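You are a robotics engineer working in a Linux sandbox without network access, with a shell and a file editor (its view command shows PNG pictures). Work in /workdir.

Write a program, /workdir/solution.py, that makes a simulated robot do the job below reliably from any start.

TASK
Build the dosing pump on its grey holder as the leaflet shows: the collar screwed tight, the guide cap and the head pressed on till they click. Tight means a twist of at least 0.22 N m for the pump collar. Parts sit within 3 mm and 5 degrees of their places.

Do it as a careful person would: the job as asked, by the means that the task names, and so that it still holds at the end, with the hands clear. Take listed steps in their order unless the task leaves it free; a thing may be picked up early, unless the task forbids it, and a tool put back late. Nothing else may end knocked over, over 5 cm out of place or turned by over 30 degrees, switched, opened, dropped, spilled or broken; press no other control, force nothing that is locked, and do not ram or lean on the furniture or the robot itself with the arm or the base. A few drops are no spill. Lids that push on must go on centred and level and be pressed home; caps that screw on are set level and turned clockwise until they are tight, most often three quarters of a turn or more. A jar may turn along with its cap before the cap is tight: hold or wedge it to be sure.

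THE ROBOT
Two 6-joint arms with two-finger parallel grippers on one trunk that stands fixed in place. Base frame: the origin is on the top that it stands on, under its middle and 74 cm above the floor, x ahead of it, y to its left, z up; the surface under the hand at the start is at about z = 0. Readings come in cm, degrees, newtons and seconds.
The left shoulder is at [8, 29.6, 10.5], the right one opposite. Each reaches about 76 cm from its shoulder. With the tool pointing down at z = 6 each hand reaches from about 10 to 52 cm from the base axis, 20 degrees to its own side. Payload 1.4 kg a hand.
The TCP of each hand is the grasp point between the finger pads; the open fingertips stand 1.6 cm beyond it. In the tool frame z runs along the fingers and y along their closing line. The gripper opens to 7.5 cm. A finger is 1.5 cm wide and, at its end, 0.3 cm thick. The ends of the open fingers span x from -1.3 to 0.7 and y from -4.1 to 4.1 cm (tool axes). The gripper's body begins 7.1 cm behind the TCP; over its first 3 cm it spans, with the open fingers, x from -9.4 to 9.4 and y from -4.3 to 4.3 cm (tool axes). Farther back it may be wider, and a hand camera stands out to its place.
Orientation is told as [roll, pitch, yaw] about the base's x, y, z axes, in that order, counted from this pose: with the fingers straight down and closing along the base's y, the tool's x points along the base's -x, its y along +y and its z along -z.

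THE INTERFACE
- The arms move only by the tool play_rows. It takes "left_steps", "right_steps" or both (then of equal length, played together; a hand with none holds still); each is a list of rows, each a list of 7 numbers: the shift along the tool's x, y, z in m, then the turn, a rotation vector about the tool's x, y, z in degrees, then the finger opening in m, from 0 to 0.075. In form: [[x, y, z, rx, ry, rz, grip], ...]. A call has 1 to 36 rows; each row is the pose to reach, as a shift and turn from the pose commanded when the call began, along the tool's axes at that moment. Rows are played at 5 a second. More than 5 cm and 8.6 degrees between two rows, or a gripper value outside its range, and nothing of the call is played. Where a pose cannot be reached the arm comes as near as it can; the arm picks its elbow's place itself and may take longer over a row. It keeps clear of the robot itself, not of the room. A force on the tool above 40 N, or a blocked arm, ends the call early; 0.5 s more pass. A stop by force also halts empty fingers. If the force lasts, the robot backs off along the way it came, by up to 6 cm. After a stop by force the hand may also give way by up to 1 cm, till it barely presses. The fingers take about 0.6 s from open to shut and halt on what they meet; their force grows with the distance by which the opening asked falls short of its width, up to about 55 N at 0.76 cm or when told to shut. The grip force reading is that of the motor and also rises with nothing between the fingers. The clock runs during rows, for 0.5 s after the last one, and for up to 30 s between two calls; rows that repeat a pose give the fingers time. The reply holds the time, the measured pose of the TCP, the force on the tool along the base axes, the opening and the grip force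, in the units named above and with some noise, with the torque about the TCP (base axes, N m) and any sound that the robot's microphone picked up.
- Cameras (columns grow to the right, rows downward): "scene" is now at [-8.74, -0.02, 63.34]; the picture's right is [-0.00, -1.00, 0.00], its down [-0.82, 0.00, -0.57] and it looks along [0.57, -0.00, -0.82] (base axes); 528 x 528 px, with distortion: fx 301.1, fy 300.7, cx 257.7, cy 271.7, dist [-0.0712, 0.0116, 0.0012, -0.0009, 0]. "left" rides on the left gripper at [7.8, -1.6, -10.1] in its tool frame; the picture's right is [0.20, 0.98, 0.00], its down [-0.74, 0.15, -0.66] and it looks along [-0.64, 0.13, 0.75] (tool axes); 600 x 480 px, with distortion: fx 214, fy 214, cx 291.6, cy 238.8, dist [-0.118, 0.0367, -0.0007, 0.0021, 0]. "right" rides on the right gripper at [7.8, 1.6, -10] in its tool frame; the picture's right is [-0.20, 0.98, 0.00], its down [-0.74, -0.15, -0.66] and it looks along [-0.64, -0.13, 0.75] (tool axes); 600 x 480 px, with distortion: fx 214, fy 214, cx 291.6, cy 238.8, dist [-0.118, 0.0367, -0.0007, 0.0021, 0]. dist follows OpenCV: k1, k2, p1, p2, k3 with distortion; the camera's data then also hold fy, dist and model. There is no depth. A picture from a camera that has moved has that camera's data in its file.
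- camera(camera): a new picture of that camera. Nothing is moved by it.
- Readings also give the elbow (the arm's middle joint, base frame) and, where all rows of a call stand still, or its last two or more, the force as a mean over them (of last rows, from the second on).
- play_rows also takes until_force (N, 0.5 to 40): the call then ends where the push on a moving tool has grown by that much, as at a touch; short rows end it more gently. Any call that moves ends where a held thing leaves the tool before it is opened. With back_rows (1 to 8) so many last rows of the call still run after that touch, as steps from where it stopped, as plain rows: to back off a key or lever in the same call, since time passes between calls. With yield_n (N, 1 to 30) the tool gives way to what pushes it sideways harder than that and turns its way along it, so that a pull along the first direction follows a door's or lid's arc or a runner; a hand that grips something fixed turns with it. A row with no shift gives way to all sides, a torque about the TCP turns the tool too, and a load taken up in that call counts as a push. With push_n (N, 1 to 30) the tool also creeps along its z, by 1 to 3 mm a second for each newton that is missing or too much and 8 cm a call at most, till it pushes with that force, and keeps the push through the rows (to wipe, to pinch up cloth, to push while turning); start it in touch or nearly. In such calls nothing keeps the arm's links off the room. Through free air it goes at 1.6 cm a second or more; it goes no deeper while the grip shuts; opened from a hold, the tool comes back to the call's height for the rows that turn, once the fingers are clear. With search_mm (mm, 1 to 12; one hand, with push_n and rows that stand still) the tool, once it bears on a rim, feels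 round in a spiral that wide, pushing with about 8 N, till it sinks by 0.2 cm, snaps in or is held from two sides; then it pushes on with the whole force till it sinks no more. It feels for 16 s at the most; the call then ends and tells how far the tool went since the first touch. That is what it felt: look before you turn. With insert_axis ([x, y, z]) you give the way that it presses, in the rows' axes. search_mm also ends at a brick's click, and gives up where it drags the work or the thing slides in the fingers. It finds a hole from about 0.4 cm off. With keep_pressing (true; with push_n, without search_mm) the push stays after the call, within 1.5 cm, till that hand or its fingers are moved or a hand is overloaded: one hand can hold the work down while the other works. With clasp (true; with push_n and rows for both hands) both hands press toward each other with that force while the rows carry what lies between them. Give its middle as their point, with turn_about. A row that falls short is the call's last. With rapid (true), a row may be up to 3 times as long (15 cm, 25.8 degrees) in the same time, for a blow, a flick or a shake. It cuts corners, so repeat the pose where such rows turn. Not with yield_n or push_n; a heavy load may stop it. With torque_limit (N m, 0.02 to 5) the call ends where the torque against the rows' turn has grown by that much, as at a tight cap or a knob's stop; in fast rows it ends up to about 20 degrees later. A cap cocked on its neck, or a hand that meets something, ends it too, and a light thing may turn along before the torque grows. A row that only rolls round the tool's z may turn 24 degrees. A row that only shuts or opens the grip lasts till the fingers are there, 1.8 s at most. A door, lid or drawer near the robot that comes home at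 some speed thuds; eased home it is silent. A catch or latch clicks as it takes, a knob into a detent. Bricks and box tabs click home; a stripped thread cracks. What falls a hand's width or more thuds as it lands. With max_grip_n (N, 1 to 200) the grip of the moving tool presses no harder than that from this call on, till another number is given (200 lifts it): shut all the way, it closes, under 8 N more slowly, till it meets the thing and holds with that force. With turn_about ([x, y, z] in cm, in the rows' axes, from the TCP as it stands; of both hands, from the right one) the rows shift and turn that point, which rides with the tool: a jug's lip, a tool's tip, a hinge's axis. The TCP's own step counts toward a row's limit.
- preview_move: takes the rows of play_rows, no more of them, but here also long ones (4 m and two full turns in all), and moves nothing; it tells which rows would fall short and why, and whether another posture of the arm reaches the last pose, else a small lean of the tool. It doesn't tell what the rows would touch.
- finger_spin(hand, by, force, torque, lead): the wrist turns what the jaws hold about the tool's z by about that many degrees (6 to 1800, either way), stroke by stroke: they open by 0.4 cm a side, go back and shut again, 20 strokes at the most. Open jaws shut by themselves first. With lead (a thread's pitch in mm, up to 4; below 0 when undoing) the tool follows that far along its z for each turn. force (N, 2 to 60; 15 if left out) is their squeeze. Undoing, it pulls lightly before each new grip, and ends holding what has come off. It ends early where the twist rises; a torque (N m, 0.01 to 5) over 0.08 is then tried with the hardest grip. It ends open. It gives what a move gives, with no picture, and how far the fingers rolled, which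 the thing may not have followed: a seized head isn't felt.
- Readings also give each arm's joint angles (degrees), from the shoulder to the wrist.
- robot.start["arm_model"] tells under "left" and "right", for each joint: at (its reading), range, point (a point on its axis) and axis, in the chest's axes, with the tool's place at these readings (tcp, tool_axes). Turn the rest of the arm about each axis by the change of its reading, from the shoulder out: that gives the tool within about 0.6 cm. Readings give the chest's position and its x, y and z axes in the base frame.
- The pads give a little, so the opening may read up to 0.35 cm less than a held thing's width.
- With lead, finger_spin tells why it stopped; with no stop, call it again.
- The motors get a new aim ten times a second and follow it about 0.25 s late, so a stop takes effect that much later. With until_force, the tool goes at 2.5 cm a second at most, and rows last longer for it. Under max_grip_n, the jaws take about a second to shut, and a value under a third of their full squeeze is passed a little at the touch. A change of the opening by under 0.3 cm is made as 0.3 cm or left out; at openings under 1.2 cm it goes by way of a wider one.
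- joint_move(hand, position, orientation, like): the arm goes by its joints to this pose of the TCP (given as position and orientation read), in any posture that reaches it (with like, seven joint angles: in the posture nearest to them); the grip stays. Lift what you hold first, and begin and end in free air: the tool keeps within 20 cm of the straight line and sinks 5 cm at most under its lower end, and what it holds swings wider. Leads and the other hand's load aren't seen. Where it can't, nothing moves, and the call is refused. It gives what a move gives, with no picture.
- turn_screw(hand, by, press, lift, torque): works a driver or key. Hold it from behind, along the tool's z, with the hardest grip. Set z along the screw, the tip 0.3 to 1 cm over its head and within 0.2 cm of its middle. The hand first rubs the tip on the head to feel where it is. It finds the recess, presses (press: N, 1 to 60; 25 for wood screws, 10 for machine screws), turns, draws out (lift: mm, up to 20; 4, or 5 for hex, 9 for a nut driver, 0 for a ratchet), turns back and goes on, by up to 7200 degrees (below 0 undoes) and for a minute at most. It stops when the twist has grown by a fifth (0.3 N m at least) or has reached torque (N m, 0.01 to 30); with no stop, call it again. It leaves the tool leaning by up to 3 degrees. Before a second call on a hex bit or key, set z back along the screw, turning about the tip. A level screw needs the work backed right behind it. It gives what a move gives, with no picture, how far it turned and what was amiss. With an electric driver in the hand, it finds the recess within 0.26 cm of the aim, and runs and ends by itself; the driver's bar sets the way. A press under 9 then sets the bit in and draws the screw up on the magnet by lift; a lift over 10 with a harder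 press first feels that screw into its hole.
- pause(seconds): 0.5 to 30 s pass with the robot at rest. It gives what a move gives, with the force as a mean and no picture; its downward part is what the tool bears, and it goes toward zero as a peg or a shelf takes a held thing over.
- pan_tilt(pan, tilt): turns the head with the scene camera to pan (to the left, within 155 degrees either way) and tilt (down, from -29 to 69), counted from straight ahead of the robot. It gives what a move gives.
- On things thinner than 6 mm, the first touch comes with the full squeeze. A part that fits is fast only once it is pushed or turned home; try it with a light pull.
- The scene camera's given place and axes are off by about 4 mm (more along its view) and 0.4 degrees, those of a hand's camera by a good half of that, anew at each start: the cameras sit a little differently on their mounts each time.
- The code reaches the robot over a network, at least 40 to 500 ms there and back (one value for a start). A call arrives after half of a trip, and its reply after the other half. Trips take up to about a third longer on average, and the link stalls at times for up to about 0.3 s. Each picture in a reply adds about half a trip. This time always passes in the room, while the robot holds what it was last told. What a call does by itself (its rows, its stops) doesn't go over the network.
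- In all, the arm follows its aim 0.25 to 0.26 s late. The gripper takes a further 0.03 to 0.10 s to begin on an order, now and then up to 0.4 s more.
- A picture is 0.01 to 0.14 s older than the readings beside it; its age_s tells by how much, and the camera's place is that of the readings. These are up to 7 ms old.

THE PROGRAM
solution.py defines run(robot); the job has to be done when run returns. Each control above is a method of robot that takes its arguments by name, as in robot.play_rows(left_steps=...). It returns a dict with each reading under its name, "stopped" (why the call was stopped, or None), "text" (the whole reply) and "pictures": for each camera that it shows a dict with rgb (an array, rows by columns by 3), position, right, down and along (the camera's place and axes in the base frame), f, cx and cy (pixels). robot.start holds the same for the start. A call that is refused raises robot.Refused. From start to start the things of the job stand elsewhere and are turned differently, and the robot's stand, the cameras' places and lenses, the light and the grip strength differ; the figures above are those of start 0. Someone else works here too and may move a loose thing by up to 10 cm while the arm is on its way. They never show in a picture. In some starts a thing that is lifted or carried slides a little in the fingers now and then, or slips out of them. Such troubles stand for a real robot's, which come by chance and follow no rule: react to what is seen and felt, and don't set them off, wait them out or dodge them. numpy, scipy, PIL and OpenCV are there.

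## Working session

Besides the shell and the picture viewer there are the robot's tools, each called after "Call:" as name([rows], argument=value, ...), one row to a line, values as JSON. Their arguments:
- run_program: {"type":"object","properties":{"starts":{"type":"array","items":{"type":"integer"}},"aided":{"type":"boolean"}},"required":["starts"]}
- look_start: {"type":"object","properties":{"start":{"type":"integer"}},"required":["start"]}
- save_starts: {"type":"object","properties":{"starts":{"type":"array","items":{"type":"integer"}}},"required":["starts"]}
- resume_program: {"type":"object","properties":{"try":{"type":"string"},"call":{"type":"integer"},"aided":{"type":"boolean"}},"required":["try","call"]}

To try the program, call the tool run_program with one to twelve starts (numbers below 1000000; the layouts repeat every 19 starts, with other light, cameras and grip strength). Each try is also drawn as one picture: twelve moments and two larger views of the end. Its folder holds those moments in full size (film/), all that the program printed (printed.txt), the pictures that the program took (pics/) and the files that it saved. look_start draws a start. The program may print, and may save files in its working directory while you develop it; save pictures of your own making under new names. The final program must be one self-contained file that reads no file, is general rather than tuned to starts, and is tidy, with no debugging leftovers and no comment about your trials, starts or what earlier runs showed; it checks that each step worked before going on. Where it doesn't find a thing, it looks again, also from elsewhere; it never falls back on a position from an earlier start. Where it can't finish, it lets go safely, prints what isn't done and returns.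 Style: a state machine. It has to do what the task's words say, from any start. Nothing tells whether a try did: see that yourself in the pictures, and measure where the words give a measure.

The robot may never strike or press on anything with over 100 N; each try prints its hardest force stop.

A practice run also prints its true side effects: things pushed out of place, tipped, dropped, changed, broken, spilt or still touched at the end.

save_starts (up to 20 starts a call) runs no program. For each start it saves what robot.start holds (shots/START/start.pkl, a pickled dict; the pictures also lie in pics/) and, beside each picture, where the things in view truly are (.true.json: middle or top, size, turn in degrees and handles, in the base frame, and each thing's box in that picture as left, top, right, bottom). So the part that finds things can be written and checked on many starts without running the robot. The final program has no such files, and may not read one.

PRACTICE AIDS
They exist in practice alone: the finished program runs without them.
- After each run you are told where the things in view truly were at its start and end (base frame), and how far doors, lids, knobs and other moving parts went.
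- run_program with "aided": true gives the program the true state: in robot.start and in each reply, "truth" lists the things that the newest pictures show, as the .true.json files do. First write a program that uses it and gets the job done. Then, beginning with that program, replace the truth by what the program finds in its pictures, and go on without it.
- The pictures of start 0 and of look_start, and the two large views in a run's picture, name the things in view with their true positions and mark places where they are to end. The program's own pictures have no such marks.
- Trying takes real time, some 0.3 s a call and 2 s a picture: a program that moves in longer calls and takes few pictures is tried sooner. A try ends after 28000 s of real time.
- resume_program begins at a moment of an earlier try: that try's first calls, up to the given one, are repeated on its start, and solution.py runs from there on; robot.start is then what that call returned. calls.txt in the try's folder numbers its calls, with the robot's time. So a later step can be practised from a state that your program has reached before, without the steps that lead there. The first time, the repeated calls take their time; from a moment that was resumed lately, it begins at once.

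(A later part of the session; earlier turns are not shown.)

Call:
run_program(starts=[41,45,22,31,48,50,38,39], aided=true)

```text
start 41: the program ran to its end; ended at 509 s after 305 calls; force stops 0; side effects: none; picture: runs/031_start41/film.png
truly, at the start (base frame, cm): gasket middle [33.6, 6.9, 1.9], turned -90.0 degrees; pump barrel middle [18.8, 27.7, 4.2], turned -63.0 degrees; valve ball middle [33.6, 24.4, 0.8], turned -135.0 degrees; ball cage middle [42.4, -4.3, 0.9], turned 164.0 degrees; pump spring middle [43.9, -10.8, 1.5], turned -39.0 degrees; piston middle [13.4, -6.6, 3.8], turned -77.0 degrees; pump collar middle [42.1, 6.9, 1.1], turned -3.0 degrees; guide cap middle [25.8, -16.5, 1.0], turned 11.0 degrees; pump head middle [38.2, -23.2, 1.5], turned 173.0 degrees; blue dish soap bottle middle [36.0, 30.0, 6.9], turned -83.0 degrees; green screw cap middle [25.5, 31.0, 1.8], turned -90.0 degrees; blue nozzle middle [22.5, 37.0, 0.9], turned -90.0 degrees; yellow nozzle middle [23.5, 43.0, 0.9], turned -90.0 degrees; leaflet middle [56.9, -9.0, 13.3], turned -90.0 degrees; green dust cover middle [22.5, 50.0, 1.3], turned -90.0 degrees; leaflet middle [56.9, 54.0, 13.3], turned -90.0 degrees
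truly, at the end (base frame, cm): gasket middle [27.9, -5.1, 8.2], turned -72.0 degrees; pump barrel middle [27.9, -5.0, 6.0], turned -91.0 degrees; piston middle [28.0, -5.0, 11.6], turned -98.0 degrees; pump collar middle [30.6, 19.8, 1.1], turned 7.0 degrees; guide cap middle [25.8, -16.5, 1.0], turned 11.0 degrees; pump head middle [38.2, -23.2, 1.5], turned 173.0 degrees; blue dish soap bottle middle [36.0, 30.0, 6.9], turned -83.0 degrees; green screw cap middle [25.5, 31.0, 1.8], turned -90.0 degrees; blue nozzle middle [22.5, 37.0, 0.9], turned -90.0 degrees; yellow nozzle middle [23.5, 43.0, 0.9], turned -90.0 degrees; green dust cover middle [22.5, 50.0, 1.3], turned -90.0 degrees; leaflet middle [56.9, 54.0, 13.3], turned -90.0 degrees; green dish soap bottle middle [37.0, 70.0, 6.9], turned -99.0 degrees; leaflet middle [56.9, -9.0, 13.3], turned -90.0 degrees
collar: the right hand cannot reach [ 16. -18.  23.]
collar: the right hand cannot reach [ 16. -18.  23.]
collar: the right hand cannot reach [ 16. -18.  23.]
collar: the right hand cannot reach [ 16. -18.  23.]
collar: the right hand cannot reach [ 16. -19.  23.]
collar: the right hand cannot reach [ 16. -19.  23.]
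collar: the right hand cannot reach [ 16. -19.  23.]
collar: the right hand cannot reach [ 15. -19.  23.]
collar: the right hand cannot reach [ 15. -19.  23.]
Not done: collar, cap, head
END
recover_collar

start 45: the program ran to its end; ended at 871 s after 480 calls; force stops 0; side effects: none; picture: runs/031_start45/film.png
truly, at the start (base frame, cm): gasket middle [34.1, 7.5, 1.9], turned -89.0 degrees; pump barrel middle [10.6, -1.0, 4.2], turned 103.0 degrees; valve ball middle [27.7, 23.5, 0.8], turned -18.0 degrees; ball cage middle [31.9, 17.0, 0.9], turned 91.0 degrees; pump spring middle [34.8, -26.7, 1.5], turned -138.0 degrees; piston middle [42.0, 13.3, 3.8], turned -19.0 degrees; pump collar middle [14.9, -11.0, 1.1], turned 7.0 degrees; guide cap middle [23.3, -17.5, 1.0], turned 148.0 degrees; pump head middle [39.4, -11.4, 1.5], turned 170.0 degrees; blue dish soap bottle middle [36.0, 30.0, 6.9], turned -83.0 degrees; green screw cap middle [25.5, 31.0, 1.8], turned -90.0 degrees; blue nozzle middle [22.5, 37.0, 0.9], turned -90.0 degrees; yellow nozzle middle [23.5, 43.0, 0.9], turned -90.0 degrees; leaflet middle [56.9, -9.0, 13.3], turned -90.0 degrees; green dust cover middle [22.5, 50.0, 1.3], turned -90.0 degrees; leaflet middle [56.9, 54.0, 13.3], turned -90.0 degrees
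truly, at the end (base frame, cm): piston middle [27.9, -5.0, 11.6], turned -48.0 degrees; pump collar middle [28.0, -5.0, 7.9], turned -48.0 degrees; guide cap middle [27.9, -5.0, 10.3], turned 162.0 degrees; pump head middle [28.0, -7.5, 15.4], turned -89.0 degrees; blue dish soap bottle middle [36.0, 30.0, 6.9], turned -83.0 degrees; green screw cap middle [25.5, 31.0, 1.8], turned -90.0 degrees; blue nozzle middle [22.5, 37.0, 0.9], turned -90.0 degrees; yellow nozzle middle [23.5, 43.0, 0.9], turned -90.0 degrees; green dust cover middle [22.5, 50.0, 1.3], turned -90.0 degrees; leaflet middle [56.9, 54.0, 13.3], turned -90.0 degrees; green dish soap bottle middle [37.0, 70.0, 6.9], turned -99.0 degrees; leaflet middle [56.9, -9.0, 13.3], turned -90.0 degrees
END
finish_

start 22: the program ran to its end; ended at 923 s after 531 calls; force stops 0; side effects: none; picture: runs/031_start22/film.png
truly, at the start (base frame, cm): gasket middle [33.6, 6.9, 1.9], turned -90.0 degrees; pump barrel middle [18.8, 27.7, 4.2], turned -63.0 degrees; valve ball middle [33.6, 24.4, 0.8], turned -135.0 degrees; ball cage middle [42.4, -4.3, 0.9], turned 164.0 degrees; pump spring middle [43.9, -10.8, 1.5], turned -39.0 degrees; piston middle [13.4, -6.6, 3.8], turned -77.0 degrees; pump collar middle [42.1, 6.9, 1.1], turned -3.0 degrees; guide cap middle [25.8, -16.5, 1.0], turned 11.0 degrees; pump head middle [38.2, -23.2, 1.5], turned 173.0 degrees; blue dish soap bottle middle [36.0, 30.0, 6.9], turned -83.0 degrees; green screw cap middle [25.5, 31.0, 1.8], turned -90.0 degrees; blue nozzle middle [22.5, 37.0, 0.9], turned -90.0 degrees; yellow nozzle middle [23.5, 43.0, 0.9], turned -90.0 degrees; leaflet middle [56.9, -9.0, 13.3], turned -90.0 degrees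; green dust cover middle [22.5, 50.0, 1.3], turned -90.0 degrees; leaflet middle [56.9, 54.0, 13.3], turned -90.0 degrees
truly, at the end (base frame, cm): piston middle [28.0, -5.0, 11.6], turned -102.0 degrees; pump collar middle [28.0, -5.0, 7.9], turned -33.0 degrees; guide cap middle [28.0, -5.1, 10.3], turned 26.0 degrees; pump head middle [28.0, -7.5, 15.4], turned -90.0 degrees; blue dish soap bottle middle [36.0, 30.0, 6.9], turned -83.0 degrees; green screw cap middle [25.5, 31.0, 1.8], turned -90.0 degrees; blue nozzle middle [22.5, 37.0, 0.9], turned -90.0 degrees; yellow nozzle middle [23.5, 43.0, 0.9], turned -90.0 degrees; green dust cover middle [22.5, 50.0, 1.3], turned -90.0 degrees; leaflet middle [56.9, 54.0, 13.3], turned -90.0 degrees; green dish soap bottle middle [37.0, 70.0, 6.9], turned -99.0 degrees; leaflet middle [56.9, -9.0, 13.3], turned -90.0 degrees
head: it has slipped out
END
finish_

start 31: the program ran to its end; ended at 924 s after 463 calls; force stops 0; side effects: none; picture: runs/031_start31/film.png
truly, at the start (base frame, cm): gasket middle [39.2, 12.5, 1.9], turned -89.0 degrees; pump barrel middle [45.9, 5.1, 4.2], turned -89.0 degrees; valve ball middle [35.3, 18.7, 0.8], turned 119.0 degrees; ball cage middle [23.8, 16.8, 0.9], turned 52.0 degrees; pump spring middle [38.5, -27.8, 1.5], turned -11.0 degrees; piston middle [43.5, -0.9, 3.8], turned 108.0 degrees; pump collar middle [20.9, 1.7, 1.1], turned 108.0 degrees; guide cap middle [43.2, -9.2, 1.0], turned -148.0 degrees; pump head middle [31.3, -19.1, 1.5], turned -90.0 degrees; blue dish soap bottle middle [41.0, 35.0, 6.9], turned -83.0 degrees; green screw cap middle [30.5, 36.0, 1.8], turned -90.0 degrees; blue nozzle middle [27.5, 42.0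, 0.9], turned -90.0 degrees; yellow nozzle middle [28.5, 48.0, 0.9], turned -90.0 degrees; leaflet middle [61.6, -3.7, 13.3], turned -89.0 degrees; green dust cover middle [27.5, 55.0, 1.3], turned -90.0 degrees; leaflet middle [61.9, 59.0, 13.3], turned -90.0 degrees
truly, at the end (base frame, cm): piston middle [33.1, -0.1, 11.6], turned 122.0 degrees; pump collar middle [33.0, 0.0, 7.9], turned 115.0 degrees; guide cap middle [33.0, -0.1, 10.3], turned -129.0 degrees; pump head middle [33.1, -2.5, 15.4], turned -89.0 degrees; green screw cap middle [30.5, 36.0, 1.8], turned -90.0 degrees; blue nozzle middle [27.5, 42.0, 0.9], turned -90.0 degrees; blue dish soap bottle middle [41.0, 35.0, 6.9], turned -83.0 degrees; yellow nozzle middle [28.5, 48.0, 0.9], turned -90.0 degrees
END
finish_

start 48: the program ran to its end; ended at 961 s after 494 calls; force stops 0; side effects: none; picture: runs/031_start48/film.png
truly, at the start (base frame, cm): gasket middle [38.0, 13.2, 1.9], turned -85.0 degrees; pump barrel middle [47.0, 7.6, 4.2], turned 153.0 degrees; valve ball middle [47.0, 27.9, 0.8], turned -73.0 degrees; ball cage middle [35.2, 24.2, 0.9], turned 60.0 degrees; pump spring middle [17.6, -19.2, 1.5], turned 71.0 degrees; piston middle [43.8, -4.1, 3.8], turned 133.0 degrees; pump collar middle [32.7, -13.4, 1.1], turned -142.0 degrees; guide cap middle [23.6, 5.1, 1.0], turned 174.0 degrees; pump head middle [43.7, -22.2, 1.5], turned 162.0 degrees; blue dish soap bottle middle [41.0, 35.0, 6.9], turned -83.0 degrees; green screw cap middle [30.5, 36.0, 1.8], turned -90.0 degrees; blue nozzle middle [27.5, 42.0, 0.9], turned -90.0 degrees; yellow nozzle middle [28.5, 48.0, 0.9], turned -90.0 degrees; leaflet middle [62.1, -5.6, 13.3], turned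 -89.0 degrees; green dust cover middle [27.5, 55.0, 1.3], turned -90.0 degrees; leaflet middle [61.9, 59.0, 13.3], turned -90.0 degrees
truly, at the end (base frame, cm): piston middle [33.0, 0.0, 11.6], turned 145.0 degrees; pump collar middle [33.0, 0.0, 7.9], turned -133.0 degrees; guide cap middle [33.0, 0.0, 10.3], turned -180.0 degrees; pump head middle [33.0, -2.5, 15.4], turned -90.0 degrees; green screw cap middle [30.5, 36.0, 1.8], turned -90.0 degrees; blue nozzle middle [27.5, 42.0, 0.9], turned -90.0 degrees; blue dish soap bottle middle [41.0, 35.0, 6.9], turned -83.0 degrees; yellow nozzle middle [28.5, 48.0, 0.9], turned -90.0 degrees
END
finish_

start 50: the program ran to its end; ended at 827 s after 465 calls; force stops 0; side effects: none; picture: runs/031_start50/film.png
truly, at the start (base frame, cm): gasket middle [39.2, 12.5, 1.9], turned -89.0 degrees; pump barrel middle [45.9, 5.1, 4.2], turned -89.0 degrees; valve ball middle [35.3, 18.7, 0.8], turned 119.0 degrees; ball cage middle [23.8, 16.8, 0.9], turned 52.0 degrees; pump spring middle [38.5, -27.8, 1.5], turned -11.0 degrees; piston middle [43.5, -0.9, 3.8], turned 108.0 degrees; pump collar middle [20.9, 1.7, 1.1], turned 108.0 degrees; guide cap middle [43.2, -9.2, 1.0], turned -148.0 degrees; pump head middle [31.3, -19.1, 1.5], turned -90.0 degrees; blue dish soap bottle middle [41.0, 35.0, 6.9], turned -83.0 degrees; green screw cap middle [30.5, 36.0, 1.8], turned -90.0 degrees; blue nozzle middle [27.5, 42.0, 0.9], turned -90.0 degrees; yellow nozzle middle [28.5, 48.0, 0.9], turned -90.0 degrees; leaflet middle [61.6, -3.7, 13.3], turned -89.0 degrees; green dust cover middle [27.5, 55.0, 1.3], turned -90.0 degrees; leaflet middle [61.9, 59.0, 13.3], turned -90.0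 degrees
truly, at the end (base frame, cm): piston middle [33.0, 0.0, 11.6], turned 118.0 degrees; pump collar middle [33.0, 0.0, 7.9], turned 114.0 degrees; guide cap middle [33.0, 0.0, 10.3], turned -130.0 degrees; pump head middle [33.1, -2.5, 15.4], turned -89.0 degrees; green screw cap middle [30.5, 36.0, 1.8], turned -90.0 degrees; blue nozzle middle [27.5, 42.0, 0.9], turned -90.0 degrees; blue dish soap bottle middle [41.0, 35.0, 6.9], turned -83.0 degrees; yellow nozzle middle [28.5, 48.0, 0.9], turned -90.0 degrees
barrel: it is not where it was seen
END
finish_

start 38: the program ran to its end; ended at 832 s after 513 calls; force stops 0; side effects: none; picture: runs/031_start38/film.png
truly, at the start (base frame, cm): gasket middle [38.6, 12.5, 1.9], turned -97.0 degrees; pump barrel middle [32.3, 24.0, 4.2], turned 87.0 degrees; valve ball middle [33.7, 7.1, 0.8], turned 131.0 degrees; ball cage middle [40.0, 6.3, 0.9], turned 180.0 degrees; pump spring middle [46.0, 2.5, 1.5], turned 0.0 degrees; piston middle [38.9, -17.6, 3.8], turned -49.0 degrees; pump collar middle [31.6, -24.0, 1.1], turned 85.0 degrees; guide cap middle [23.2, -10.1, 1.0], turned -100.0 degrees; pump head middle [46.2, -11.6, 1.5], turned 69.0 degrees; blue dish soap bottle middle [41.0, 35.0, 6.9], turned -83.0 degrees; green screw cap middle [30.5, 36.0, 1.8], turned -90.0 degrees; blue nozzle middle [27.5, 42.0, 0.9], turned -90.0 degrees; yellow nozzle middle [28.5, 48.0, 0.9], turned -90.0 degrees; leaflet middle [62.8, 1.1, 13.3], turned -91.0 degrees; green dust cover middle [27.5, 55.0, 1.3], turned -90.0 degrees; leaflet middle [61.9, 59.0, 13.3], turned -90.0 degrees
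truly, at the end (base frame, cm): piston middle [32.9, 0.0, 11.6], turned -20.0 degrees; pump collar middle [33.0, 0.0, 7.9], turned 55.0 degrees; guide cap middle [32.9, 0.0, 10.3], turned -101.0 degrees; pump head middle [32.9, -2.4, 15.4], turned -90.0 degrees; green screw cap middle [30.5, 36.0, 1.8], turned -90.0 degrees; blue nozzle middle [27.5, 42.0, 0.9], turned -90.0 degrees; blue dish soap bottle middle [41.0, 35.0, 6.9], turned -83.0 degrees; yellow nozzle middle [28.5, 48.0, 0.9], turned -90.0 degrees; green dust cover middle [27.5, 55.0, 1.3], turned -90.0 degrees
END
finish_

start 39: the program ran to its end; ended at 990 s after 468 calls; force stops 1, the hardest at 40 N; side effects: none; picture: runs/031_start39/film.png
truly, at the start (base frame, cm): gasket middle [39.6, 12.5, 1.9], turned -92.0 degrees; pump barrel middle [18.1, 0.9, 4.2], turned -112.0 degrees; valve ball middle [41.6, 0.0, 0.8], turned 138.0 degrees; ball cage middle [27.9, 19.2, 0.9], turned -38.0 degrees; pump spring middle [39.7, -27.2, 1.5], turned -90.0 degrees; piston middle [35.3, 21.1, 3.8], turned 69.0 degrees; pump collar middle [18.4, -7.7, 1.1], turned -86.0 degrees; guide cap middle [17.3, -16.0, 1.0], turned 149.0 degrees; pump head middle [35.4, -14.2, 1.5], turned 70.0 degrees; blue dish soap bottle middle [41.0, 35.0, 6.9], turned -83.0 degrees; green screw cap middle [30.5, 36.0, 1.8], turned -90.0 degrees; blue nozzle middle [27.5, 42.0, 0.9], turned -90.0 degrees; leaflet middle [61.2, -12.0, 13.3], turned -91.0 degrees; yellow nozzle middle [28.5, 48.0, 0.9], turned -90.0 degrees; green dust cover middle [27.5, 55.0, 1.3], turned -90.0 degrees; leaflet middle [61.9, 59.0, 13.3], turned -90.0 degrees
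truly, at the end (base frame, cm): piston middle [33.0, 0.1, 11.6], turned 35.0 degrees; pump collar middle [33.0, 0.0, 7.9], turned -104.0 degrees; guide cap middle [32.9, 0.1, 10.3], turned 99.0 degrees; pump head middle [33.0, -2.4, 15.4], turned -89.0 degrees; green screw cap middle [30.5, 36.0, 1.8], turned -90.0 degrees; blue nozzle middle [27.5, 42.0, 0.9], turned -90.0 degrees; blue dish soap bottle middle [41.0, 35.0, 6.9], turned -83.0 degrees; yellow nozzle middle [28.5, 48.0, 0.9], turned -90.0 degrees; green dust cover middle [27.5, 55.0, 1.3], turned -90.0 degrees
END
finish_
```

```bash
cd /workdir && ls && wc -l src/*.py && cat dev/build.py && cat dev/stub.py && tail -40 runs/031_start41/out.txt
```

```text
dev
pics
runs
shots
solution.py
src
start0
view
   228 src/a_geom.py
    53 src/b_parts.py
   335 src/c_sight.py
   273 src/d_find.py
   288 src/e_arms.py
   192 src/f_bench.py
   112 src/g_plan.py
   661 src/h_job.py
  2142 total
import glob
open('/workdir/solution.py','w').write(''.join(open(f).read() for f in sorted(glob.glob('/workdir/src/*.py'))))
import sys
sys.path.insert(0,'/workdir/dev')
from harness import *
def run(robot):
    verbose(); drive(robot,quiet=True)
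     slide err [-0.14  0.12 -0.28]
== 283 t=468.1 cpu=110 carry_collar
collar: the right hand cannot reach [ 16. -18.  23.]
== 284 t=472.4 cpu=111 recover_collar
     slide err [-0.06  0.09 -0.16]
== 285 t=473.8 cpu=111 carry_collar
collar: the right hand cannot reach [ 16. -18.  23.]
== 286 t=475.1 cpu=111 recover_collar
     slide err [ 0.03 -0.04 -0.03]
== 287 t=476.5 cpu=111 carry_collar
collar: the right hand cannot reach [ 16. -18.  23.]
== 288 t=477.8 cpu=111 recover_collar
     slide err [ 0.    0.01 -0.03]
== 289 t=479.2 cpu=111 carry_collar
collar: the right hand cannot reach [ 16. -18.  23.]
== 290 t=480.5 cpu=111 recover_collar
     slide err [ 0.01 -0.01 -0.02]
== 291 t=481.9 cpu=111 carry_collar
collar: the right hand cannot reach [ 16. -19.  23.]
== 292 t=483.2 cpu=111 recover_collar
     slide err [0.03 0.01 0.  ]
== 293 t=484.6 cpu=111 carry_collar
collar: the right hand cannot reach [ 16. -19.  23.]
== 294 t=486.1 cpu=111 recover_collar
     slide err [-0.02 -0.02 -0.03]
== 295 t=487.5 cpu=111 carry_collar
collar: the right hand cannot reach [ 16. -19.  23.]
== 296 t=488.8 cpu=111 recover_collar
     slide err [-0.01 -0.01 -0.  ]
== 297 t=490.2 cpu=111 carry_collar
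collar: the right hand cannot reach [ 15. -19.  23.]
== 298 t=491.5 cpu=111 recover_collar
     slide err [ 0.   -0.08 -0.02]
== 299 t=493.0 cpu=111 carry_collar
collar: the right hand cannot reach [ 15. -19.  23.]
== 300 t=494.5 cpu=111 recover_collar
Not done: collar, cap, head
     slide err [ 0.05 -0.03  0.12]
  grip (7.5,) 7.49 0.1
     slide err [ 0.1   0.06 -0.03]
```

```bash
cd /workdir && cat src/h_job.py
```

```text
# ---------------------------------------------------------------- the job

class Job:
    """The state machine. Each state is a method that returns the next one."""

    def __init__(self, robot):
        self.link = Link(robot)
        self.arms = [Arm(self.link, hand) for hand in ("left", "right")]
        self.bench = Bench()
        self.todo = list(STEPS)
        self.grasp = self.held = self.in_hand = None
        self.refuted, self.setbacks, self.calibrated = [], 0, False
        self.failed, self.free_twists, self.cocked, self.brought = [], [], False, False

    @property
    def step(self):
        return self.todo[0]

    @property
    def arm(self):
        return self.grasp.arm

    @property
    def watcher(self):
        return next(arm for arm in self.arms if arm is not self.arm)

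    @property
    def gripping(self):
        return self.arm.grip == 0 and -0.45 < self.arm.opening - self.step.width < 0.3

    @property
    def spout_yaw(self):
        return self.bench.holder.pose.yaw + SPOUT_YAW

    def on_axis(self, height):
        return np.r_[self.bench.holder.pose.p[:2], height]

    # -- moves that several states use

    def travel(self, arm, goal):
        points = hand_points(max(arm.opening, arm.grip))
        if self.held and arm is self.arm:
            points = np.vstack([points, self.in_hand.to_world(surface_points(self.held.solids))])
        other = next(a for a in self.arms if a is not arm)
        if np.linalg.norm(goal.p - arm.pose.p) > 8:
            arm.drift = np.zeros(6)
        reply = arm.move(route(arm, goal, points, self.bench.obstacles() + [OtherArm(other, other.q)]))
        if reply["stopped"]:
            raise Setback(f"the {arm.hand} arm was stopped: {reply['stopped']}")

    def park(self, arm, outwards=15.0):
        goal = parked(arm, outwards)
        if np.linalg.norm(arm.pose.p - goal.p) > 3:
            self.travel(arm, goal)

    def make_way(self, goal):
        """Park the idle arm where it leaves the working one room at a pose."""
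        idle, q = self.watcher, self.arm.joints_for(goal)
        points = np.vstack([goal.to_world(OPEN_HAND), link_points(self.arm, q)])
        self.park(idle, max((15.0, 45.0, 75.0), key=lambda outwards: min(
            9.0, clearance(points, [OtherArm(idle, idle.joints_for(parked(idle, outwards)))]))))

    def facing_holder(self, arm, back, height, lean, aside=0.0):
        spot = self.on_axis(height) + about_z(arm.heading_to(self.bench.holder.pose.p)) @ [-back, aside, 0]
        return Pose(spot, leaning(arm.heading_to(spot), lean))

    def watch(self):
        """Bring the idle hand's camera as near to the pump as the working hand leaves room for."""
        watcher, worker = self.watcher, OtherArm(self.arm, self.arm.q)
        for back in np.arange(15, 21.0):
            goal = self.facing_holder(watcher, back, max(self.step.over + 7, 17), 18)
            if clearance(goal.to_world(hand_points(watcher.opening)), [worker]) > 1.8 + 0.3 * self.setbacks:
                break
        if np.linalg.norm(watcher.pose.p - goal.p) > 1.5:
            self.travel(watcher, goal)

    def release(self):
        """Open the hand and lift it clear of the part."""
        self.held = None
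        self.arm.set_grip(self.step.width + 1.3 if self.bench.on_pump(self.arm.pose.p) else self.grasp.opening)
        self.arm.rise(height_of(self.step.part) - self.step.tip + 2.5)

    def clear_hand(self):
        """Release, if the hand is shut or down among the parts."""
        spot = self.arm.pose.p
        if self.arm.grip == 0 or spot[2] < self.step.tip + 3 + self.step.rest * self.bench.on_pump(spot):
            self.release()

    def sight_holder(self, arm, span):
        view = arm.look()
        bodies = self.bench.fixed + [view.fingers]
        shift = Outline(view, bodies).best_shift(view, span)
        shifts = {(view, body): shift for body in self.bench.fixed}
        support = fit([view], bodies, [Prior(view, view.pose, 1.5, 3.0)], (8, 6, 4, 3, 2, 2), shifts)
        return view, support[view, self.bench.holder][0]

    def measure_held(self, settled=True):
        """Where the held part is, from both hands' pictures. A settled one keeps its place unless it has slid."""
        if not self.gripping:
            raise Setback("it has slipped out")
        views = [self.arm.look(), self.watcher.look()]
        fingers = [view.fingers for view in views]
        priors = [Prior(view, view.pose, 0.3, 0.5) for view in views]
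        fit(views, self.bench.fixed + fingers, priors, (5, 3, 2))
        camera, poses, tries = self.arm.mount.inverse(), [view.pose for view in views], []
        bodies = self.bench.fixed + [self.held] + fingers
        guesses = [(0.15, (2, 2), 0, 0.06) if settled else (0.4, (3, 2, 2), 0, 0.06),
                   (1.0, (6, 4, 3, 2, 2), 0, 0.0), (2.5, (4, 3, 2, 2), 18, -0.05)]
        for slack, spans, reach, bonus in [(0.01, (2,), 0, 0)] if self.held.name == "ball" else guesses:
            if reach and max(tries)[0] > 0.68:
                break
            for view, pose in zip(views, poses):
                view.pose = pose
            self.held.pose = views[0].pose * camera * self.in_hand
            shifts = {(view, self.held): Outline(view, bodies).of(bodies.index(self.held)).best_shift(view, reach)
                      for view in views if reach}
            grip = Prior(self.held, camera * self.in_hand, slack * np.array([0.25, 0.1, 0.4]),
                         slack * np.array([1.0, 4.0, 4.0]), camera.R, views[0], self.in_hand.to_local(PINCH))
            support = fit(views, bodies, priors + [grip], spans, shifts)
            shares = [(share * count + 2.5) / (count + 8) for share, count in (support[view, self.held] for view in views)]
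            tries.append((np.mean(shares) + bonus, shares, slack, self.held.pose, [view.pose for view in views]))
        _, shares, _, self.held.pose, poses = max(tries)
        for arm, view, pose in zip((self.arm, self.watcher), views, poses):
            view.pose = pose
            arm.trust(view)
        self.in_hand = self.arm.pose.inverse() * self.held.pose
        return shares

    def over_pump(self, arm, in_hand, foot):
        """The tool's pose that stands a held part upright over the pump with its foot at a point."""
        part = stood(in_hand, foot, arm.heading_to(self.on_axis(0)))
        if self.step.part == "head":
            part = Pose(foot, about_z(self.spout_yaw))
        return part * in_hand.inverse()

    def tool_for(self, foot):
        return self.over_pump(self.arm, self.in_hand, foot)

    def fits_on(self, arm, in_hand, margin):
        """Whether an arm can put a part on the pump as it holds it."""
        poses = (self.over_pump(arm, in_hand, self.on_axis(z)) for z in (self.step.over + 2.5, self.step.seat))
        return all(arm.joints_for(pose, margin=margin) is not None for pose in poses)

    def direct_grasp(self, body):
        """The best grasp with which a part goes straight onto the pump, if there is one."""
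        options = grasps(self.arms, self.step, body, self.bench.obstacles(body), self.failed)
        return next((grasp for grasp in options
                     if self.fits_on(grasp.arm, carried(body, grasp.pose(self.step, body.pose)), 6.0)), None)

    def landing_for(self, arm, in_hand):
        """The pose in which to put a held part down so that a direct grasp takes it; None if there is none."""
        name, plans = self.step.part, []
        spots, free = self.bench.places(9.0, [body for body in self.bench.loose.values() if body.name != name])
        spots = spots[free & (spots[..., 2] == 0)]
        spot = spots[np.linalg.norm(spots - arm.chain.points[0] * [1, 0.65, 0] - [24, 0, 0], axis=1).argmin()]
        for swing in range(-90, 91, 30):
            landed = Body(name, stood(in_hand, spot, arm.heading_to(spot) + swing))
            second = arm.reaches(landed.pose * in_hand.inverse(), LOOK_HEIGHT) and self.direct_grasp(landed)
            if second:
                plans.append((abs(second.heading - second.arm.heading_to(spot)) + 0.7 * abs(swing), landed.pose))
        return min(plans, key=lambda plan: plan[0])[1] if plans else None

    def relay_grasp(self, body):
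        """A grasp with which a part can be put down where a direct grasp takes it."""
        options = grasps(self.arms, self.step, body, self.bench.obstacles(body), self.failed)
        for grasp in itertools.islice(options, 0, 40, 8):
            if self.landing_for(grasp.arm, carried(body, grasp.pose(self.step, body.pose))):
                return grasp
        raise self.refute(body.name, body.pose, "no grasp reaches it")

    def refute(self, name, pose, reason):
        """Forget a sighting, and keep the next searches off its place."""
        self.refuted.append((name, pose.p))
        del self.bench.loose[name]
        return Setback(reason)

    def foreground(self, view):
        """What a view shows besides the robot and the things that are fixed."""
        clouds, boards = [MAST_CLOUD], []
        for arm in self.arms:
            clouds += view.fingers.clouds if view.camera == arm.hand else arm_clouds(arm)
        for body in self.bench.fixed:
            for solid, cloud in zip(body.solids, body.clouds):
                (boards if solid.paint == "wood" else clouds).append(cloud)
        return Foreground(view, clouds, boards, self.bench.leaflet.clouds if self.bench.leaflet else [])

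    def scan(self, grounds):
        """Place the loose parts by the scene's view, which comes first, and by all views where that leaves doubt."""
        bench, seen = self.bench, []

        def search(name):
            spots, free = bench.places(radius_of(name), seen)
            for part, spot in self.refuted:
                free &= (part != name) | (np.linalg.norm((spots - spot)[..., :2], axis=-1) > 1.5)
            sighting = Sighting(0.0, None) if name == "barrel" else locate(grounds[:1], name, spots, free)
            return locate(grounds, name, spots, free) if sighting.score < SURE and len(grounds) > 1 else sighting

        bench.strangers = []
        for names in (COLOURED, PLAIN):
            sightings = {step.part: search(step.part) for step in self.todo if step.part in names}
            while sightings:
                best = max(sightings, key=lambda name: sightings[name].score)
                score, body = sightings.pop(best)
                if score < (SURE if len(grounds) == 1 else FAINT if best == "barrel" else LIKELY):
                    continue
                bench.loose[body.name] = body
                seen.append(body)
                for ground in grounds:
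                    ground.close(body)
                for name, (_, rival) in sightings.items():
                    if rival and np.linalg.norm(rival.pose.p - body.pose.p) < 7:
                        sightings[name] = search(name)
            if names is COLOURED:
                strangers = [ground.close_strangers() for ground in grounds][0]
                bench.strangers = [Post(centre, top, radius) for centre, radius, top in strangers]

    # -- the machine

    def run(self):
        state = self.start
        while state:
            state = self.advance(state)

    def advance(self, state):
        if self.setbacks > PATIENCE:
            return self.give_up()
        try:
            return state()
        except TROUBLE as setback:
            self.note(setback)
            return self.recover if self.todo else self.give_up

    def note(self, setback):
        print(f"{self.step.part if self.todo else 'end'}: {setback}")
        self.setbacks += 1

    # -- states

    def start(self):
        for arm in self.arms:
            arm.anchor()
            self.park(arm, outwards=0.0)
            self.park(arm)
        return self.survey

    def survey(self):
        if self.setbacks:
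            pan, tilt = GLANCES[self.setbacks % len(GLANCES)]
            self.link.call("pan_tilt", pan=pan, tilt=tilt)
        bench, view = self.bench, self.link.view("scene")
        bench.holder = bench.tray = None
        bench.leaflet = find_leaflet(view)
        ground, bodies = self.foreground(view), []
        for name in ("holder", "tray"):
            score, body = locate([ground], name, SPOTS, True)
            if score < 0.6:
                raise Setback(f"the {name} is not to be seen")
            ground.close(body)
            bodies.append(body)
        fit([view], bodies, [Prior(body, body.pose, (1, 1, 0.01), (0.01, 0.01, 3)) for body in bodies], (4, 3, 2, 2))
        bench.holder, bench.tray = bodies
        self.scan([self.foreground(view)])
        return self.calibrate

    def calibrate(self):
        grounds = [self.foreground(self.link.view("scene"))]
        for arm in self.arms:
            arm.find_mount()
            views = []
            for place in ((14, 20, 22), (5, 18, 16, 8), (3, 13, 10), (5, 18, 22, -8)):
                self.travel(arm, self.facing_holder(arm, *place))
                view, share = self.sight_holder(arm, 12 if views else 44)
                if share > 0.45:
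                    views.append(view)
                    grounds.append(self.foreground(view))
                    arm.calibrate(views, self.on_axis(3.0))
            self.park(arm)
            if len(views) < 3:
                raise Setback(f"the {arm.hand} camera does not find the holder")
        self.scan(grounds)
        self.calibrated = True
        return self.find

    def find(self):
        for arm in self.arms:
            self.park(arm)
        self.scan([self.foreground(self.link.view("scene"))])
        return self.approach if self.step.part in self.bench.loose else self.look_around

    def look_around(self):
        grounds = [self.foreground(self.link.view("scene"))]
        for arm in self.arms:
            shoulder = arm.chain.points[0] * [1, 1, 0]
            for inwards, reach, lean in LOOKOUTS:
                heading = (8 * (self.setbacks % 3) - inwards) * np.sign(shoulder[1])
                self.travel(arm, Pose(shoulder + about_z(heading) @ [reach, 0, 19], leaning(heading, lean)))
                view, share = self.sight_holder(arm, 12)
                if share < 0.45:
                    view.pose = arm.pose * arm.mount
                grounds.append(self.foreground(view))
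            self.park(arm)
        self.scan(grounds)
        if self.step.part not in self.bench.loose:
            self.refuted.clear()
            raise Setback("it is nowhere to be seen")
        return self.approach

    def approach(self):
        body = self.bench.loose[self.step.part]
        self.grasp = self.direct_grasp(body) or self.relay_grasp(body)
        goal = self.grasp.pose(self.step, body.pose).shifted(UP * LOOK_HEIGHT)
        self.make_way(goal)
        self.arm.grip = self.grasp.opening
        self.travel(self.arm, goal)
        return self.pick

    def sight_part(self, body, stand, views, span):
        """Fit a part and its neighbours to one more picture on the way down. Returns the share of its outline found."""
< truncated lines 321-340 >
...      arm, body = self.arm, self.bench.loose[self.step.part]
        stand, views, stuck = body.pose, [], self.bench.on_pump(body.pose.p)
        for height in (2.0, 0.7, 0.0):
            share, moved = self.sight_part(body, stand, views, 6 if stuck else 24), np.linalg.norm(body.pose.p - stand.p)
            if share < (0.5 if moved > 2.0 or body.name == "barrel" else 0.3):
                raise self.refute(body.name, stand, "it is not where it was seen")
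            if moved > 2.0:
                return self.approach
            if body.name == "barrel" and not height:
                arm.set_grip(self.step.width + 0.8)  # narrower than the flange just below
            goal = self.grasp.pose(self.step, body.pose).shifted(UP * height)
            arm.slide(goal, 0.8)
        arm.settle(goal, 0.2 - min(self.step.tip, 0))
        self.sight_part(body, stand, views, 4)
        self.in_hand = carried(body, arm.pose)
        self.in_hand.p[1] += self.grasp.aside - self.in_hand.to_world(UP * self.step.tip)[1]
        arm.set_grip(0, self.step.squeeze)
        if not self.gripping:
            raise Setback("the fingers have not got it")
        self.held, self.brought = self.bench.loose.pop(body.name), stuck
        if stuck and body.name in PRESSED and body.pose.p[2] < self.step.rest + 1:
            return self.press
        arm.rise(self.step.over + 2 - body.pose.p[2] if stuck else LOOK_HEIGHT)
        return self.carry

    def put_down(self):
        landing = self.landing_for(self.arm, self.in_hand)
        if landing is None:
            raise Setback("there is no room to put it down")
        goal = landing * self.in_hand.inverse()
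        self.make_way(goal)
        self.travel(self.arm, goal.shifted(UP * LOOK_HEIGHT))
        self.arm.slide(goal.shifted(-0.15 * UP), 0.5)
        self.held.pose, self.bench.loose[self.held.name] = landing, self.held
        self.release()
        return self.find

    def carry(self):
        if not self.gripping:
            raise Setback("it has slipped out")
        if not self.fits_on(self.arm, self.in_hand, 2.5):
            return self.put_down
        self.brought = True
        self.travel(self.arm, self.tool_for(self.on_axis(self.step.over + 2.5)))
        self.watch()
        return self.align

    def align(self):
        arm, step = self.arm, self.step
        self.link.clicked = False
        self.measure_held(settled=False)
        mouth = self.sight_stem()[0] if step.part in PRESSED else self.on_axis(0)
        for height in sorted({step.over + 1.3, min(step.over, step.entry + 2) + 1.3, step.entry + 0.45})[::-1]:
            arm.slide(self.tool_for(np.r_[mouth[:2], height]), 0.5)
            self.measure_held()
        for _ in range(4):
            if self.held.pose.tilt > 3.5:
                arm.slide(self.tool_for(np.r_[mouth[:2], step.entry + 0.45]), 0.5)
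            elif np.linalg.norm((self.held.pose.p - mouth)[:2]) > 0.06:
                arm.trim(self.in_hand.p, mouth)
            else:
                break
            self.measure_held()
        if np.linalg.norm((self.held.pose.p - mouth)[:2]) > 0.3:
            raise Setback("it does not come over the middle")
        return self.insert

    def sight_stem(self):
        """Where the top of the piston's stem is, which has some play, and the share of its outline found."""
        piston = next(body for body in self.bench.built if body.name == "piston")
        piston.pose = Pose(self.on_axis(7.85))
        views = [arm.look() for arm in self.arms]
        bodies = self.bench.fixed + ([self.held] if self.held else []) + [view.fingers for view in views]
        shifts = {}
        for view in views:
            outline = Outline(view, bodies, 1.5).of(bodies.index(piston))
            outline.keep(outline.points[:, 2] > 15)
            if len(outline.uv) > 4:
                shifts[view, piston] = outline.best_shift(view, 10)
        support = fit(views, bodies, [Prior(piston, piston.pose, (0.03, 0.03, 0.25), (3, 3, 1), pivot=UP)], (2, 2), shifts)
        return piston.pose.to_world(UP * STEM), max(support[view, piston][0] for view in views)

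    def insert(self):
        arm, step = self.arm, self.step
        arm.nudge(self.in_hand.p, self.on_axis(max(step.entry - 0.5, step.seat)), [2], [1])
        self.measure_held()
        for height in sorted({max(step.entry - 2.0, step.seat), step.seat})[::-1]:
            for slack in (0.15, 0.45):
                if self.held.pose.p[2] > height + slack:
                    arm.slide(self.tool_for(self.on_axis(height)), 0.4)
                    self.measure_held()
            if self.held.pose.p[2] > height + 0.65 and not (step.part in PRESSED and height == step.seat):
                raise Setback("it does not go down")
        return self.press if step.part in PRESSED else self.let_go

    def press(self):
        arm = self.arm
        arm.set_grip(0, 200)
        for force in range(4, 37, 3):
            if not self.link.clicked:
                goal = self.tool_for(self.on_axis((arm.pose * self.in_hand).p[2]))
                arm.follow(arm.line(goal, 1.0)[-1:], hold=3, load=-UP * force)
        if not self.link.clicked:
            raise Setback("it does not click")
        for _ in range(3):
            arm.slide(self.tool_for(self.on_axis(self.step.rest)), 0.5)
            self.measure_held()
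            if self.askew(self.held) < 2.0:
                break
        return self.let_go

    def let_go(self):
        if self.step.part == "gasket":
            # The rubber may cling to a fingertip. A pinch lower down frees it and lines it up with the holder's wall.
            self.held = None
            self.arm.set_grip(self.step.width + 1.3)
            self.arm.slide(self.grasp._replace(heading=bearing(-self.arm.pose.R[:, 0])).pose(self.step, Pose(self.on_axis(RIM - 0.6))), 0.5)
            self.arm.set_grip(0, 8)
        self.release()
        return self.check

    def sight_barrel(self):
        """Look down into the barrel and tell what lies uppermost in it."""
        axis, arms = self.on_axis(0), (self.arm, self.watcher)
        for arm in arms:
            arm.drift = np.zeros(6)
        for arm, lean, swing in itertools.product(arms, (10, 13, 16, 20), (0, 30, -30, 60, -60)):
            heading = arm.heading_to(axis) + swing
            eye = axis + about_z(heading) @ [-0.9 - 0.11 * lean, 0, 17.5]
            goal = Pose(eye, leaning(heading, lean)) * Pose(-arm.mount.p)
            if arm.reaches(goal, 0) and clearance(goal.to_world(OPEN_HAND), self.bench.obstacles()) > 1.5:
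                self.park(arms[arm is self.arm])
                self.travel(arm, goal)
                return uppermost(self.sight_holder(arm, 10)[0], axis)
        raise Setback("no camera gets over the barrel")

    def peek(self):
        seen = self.sight_barrel()
        if seen == "blocked":
            self.note("it is caught on the barrel's rim")
            return self.centre
        if seen != self.step.part:
            self.note("it is not in the barrel")
            return self.find
        return self.done

    def centre(self):
        """Bring the fingers together over the barrel's mouth, from two sides, so that what is caught there falls in."""
        arm, mouth = self.arm, Pose(self.on_axis(MOUTH + 0.35 - self.step.tip))
        for swing in (-45, 45):
            goal = self.grasp._replace(heading=arm.heading_to(mouth.p) + swing, lean=SCREW_LEAN).pose(self.step, mouth)
            arm.grip = Arm.WIDEST
            self.travel(arm, goal.shifted(4 * UP))
            arm.trust(self.sight_holder(arm, 6)[0])
            arm.slide(goal, 0.8)
            arm.settle(goal)
            arm.trim(np.zeros(3), goal.p)
            arm.set_grip(self.step.width + 0.15, 5)
            arm.set_grip(Arm.WIDEST)
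            arm.rise(4.0)
        return self.peek

    def sight_on_pump(self, heights):
        """The part as it fits both hands' pictures best, starting from some heights, and the share of its outline found."""
        views = [self.arm.look(), self.watcher.look()]
        name, tries = self.step.part, []
        others = [body for body in self.bench.fixed if body.name != name] + [view.fingers for view in views]
        fit(views, others, [Prior(view, view.pose, 0.3, 0.5) for view in views], (5, 3, 2))
        views[1].hide(views[0].fingers)
        for height in heights:
            body = Body(name, Pose(self.on_axis(height), about_z(self.spout_yaw)))
            play = Prior(body, body.pose, *PLAY.get(name, (0.3, (4, 4, 0.1))))
            outlines = [Outline(view, [body] + others, 2.0).of(0) for view in views]
            shifts = {(view, body): outline.best_shift(view, 6) for view, outline in zip(views, outlines)}
            support = fit(views, others + [body], [play], (4, 3, 2, 2), shifts)
            found, count = np.transpose([support[view, body] for view in views])
            tries.append(Sighting(found @ count / max(count.sum(), 8), body))
            if tries[-1].score > 0.65:
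                break
        return max(tries, key=lambda sighting: sighting.score)

    def askew(self, body):
        return abs(wrap(body.pose.yaw - self.spout_yaw)) if body.name == "head" else 0.0

    def sits(self, body, height):
        miss = body.pose.p - self.on_axis(height)
        near = np.linalg.norm(miss[:2]) < 0.28 and abs(miss[2]) < (0.55 if body.name == "piston" else 0.35)
        return near and max(body.pose.tilt, self.askew(body)) < 4.5

    def check(self):
        """Find the part on the pump: in its place, or stuck on the way there."""
        step = self.step
        if not step.rest:
            return self.peek
        if not self.bench.on_pump(self.arm.pose.p):
            goal = self.facing_holder(self.arm, 1, max(step.rest + height_of(step.part), step.over) + 3.5, 24)
            self.make_way(goal)
            self.travel(self.arm, goal)
        self.watch()
        share, body = self.sight_on_pump(np.arange(step.rest, step.over + 0.5, 0.8))
        if share < 0.55:
            self.note("it is not on the pump")
            return self.find
        if not self.sits(body, step.rest) or step.part in PRESSED and not self.link.clicked:
            self.note("it does not sit right")
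            self.bench.loose[step.part] = body
            return self.approach
        self.bench.loose.pop(step.part, None)
        self.bench.built.append(body)
        return self.screw if step.part == "collar" else self.done

    def done(self):
        self.todo.pop(0)
        self.setbacks, self.failed, self.grasp, self.brought = 0, [], None, False
        return self.find if self.todo else self.finish

    def collar_pose(self, swing, sunk=0.0):
        heading = self.arm.heading_to(self.on_axis(0)) + swing
        foot = Pose(self.on_axis(self.bench.built[-1].pose.p[2] - sunk))
        return self.grasp._replace(heading=heading, lean=SCREW_LEAN).pose(self.step, foot)

    @property
    def swing(self):
        return wrap(bearing(-self.arm.pose.R[:, 0]) - self.arm.heading_to(self.on_axis(0)))

    def stroke(self, end, pace, lead=0.0, **options):
        """Turn the hand about the pump's axis, sinking by lead for each turn."""
        arm, start, path = self.arm, self.swing, [self.arm.q]
        for swing in np.linspace(start, end, int(abs(end - start) / pace) + 2)[1:]:
            path.append(arm.joints_for(self.collar_pose(swing, lead * (start - swing) / 360), path[-1], margin=0))
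            if path[-1] is None:
                raise Setback("the wrist does not get round the collar")
        return arm.follow(path[1:], **options)

    @property
    def twist(self):
        return self.link.reading[f"{self.arm.hand}_ft_torque"][2]

    def take_collar(self, swing):
        """Open the hand, turn it back and grip the collar anew, lightly enough to spare the thread."""
        arm, collar = self.arm, self.bench.built[-1]
        arm.set_grip(7.2)
        arm.slide(self.collar_pose(self.swing))
        self.stroke(swing, 7.0)
        view = arm.look()
        priors = [Prior(view, view.pose, 0.3, 0.5), Prior(collar, collar.pose, (0.1, 0.1, 0.5), (2, 2, 1))]
        fit([view], self.bench.fixed + [view.fingers], priors, (5, 3, 2, 2))
        arm.trust(view)
        arm.slide(self.collar_pose(swing), 0.5)
        arm.set_grip(0, 14)

    def screw(self):
        self.park(self.watcher)
        if len(self.free_twists) > 9:
            raise Setback("it does not get tight")
        if self.cocked:
            self.take_collar(-STROKE)
            self.stroke(STROKE, 5.5, THREAD_PITCH)
            self.cocked = False
        self.take_collar(STROKE)
        if self.stroke(-STROKE, 5.5, THREAD_PITCH, torque_limit=0.3)["stopped"]:
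            return self.tighten
        self.free_twists.append(self.twist)
        return self.screw

    def tighten(self):
        """Turn on in small steps till the twist, less the wrist's own friction, is well past what is asked."""
        wanted = TIGHT + 0.13 + np.median(self.free_twists or [0.1])
        self.take_collar(30.0)
        aim = self.swing
        for squeeze in (14, 19, 24):
            self.arm.set_grip(0, squeeze)
            for _ in range(8):
                aim -= 1.3
                self.stroke(aim, 5.0, hold=3)
                if self.twist > wanted:
                    self.arm.move([self.arm.q])
                    self.release()
                    return self.check_collar
        self.free_twists.append(min(self.twist, 0.15))
        return self.screw

    def check_collar(self):
        self.watch()
        share, body = self.sight_on_pump((TIGHT_HEIGHT, self.step.rest))
        self.cocked = share < 0.55 or not self.sits(body, TIGHT_HEIGHT)
        if self.cocked:
            raise Setback("it is tight but not down")
        self.bench.built[-1] = body
        return self.done

    def finish(self):
        for arm in self.arms:
            self.park(arm)

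    def recover(self):
        if not self.calibrated:
            return self.start
        if self.bench.built and self.bench.built[-1].name == self.step.part == "collar":
            return self.screw
        if self.held and self.gripping:
            self.arm.rise(min(3.0, max(self.step.over + 2.5 - (self.arm.pose * self.in_hand).p[2], 0)))
            return self.carry
        if self.grasp:
            self.failed.append(self.grasp)
            self.clear_hand()
        return self.check if self.brought else self.find

    def give_up(self):
        print("Not done:", ", ".join(step.part for step in self.todo) or "parking the arms")
        with contextlib.suppress(*TROUBLE):
            if self.held and self.gripping:
                self.put_down()
        with contextlib.suppress(*TROUBLE):
            if self.grasp:
                self.clear_hand()
        with contextlib.suppress(*TROUBLE):
            self.finish()


def run(robot):
    Job(robot).run()
```

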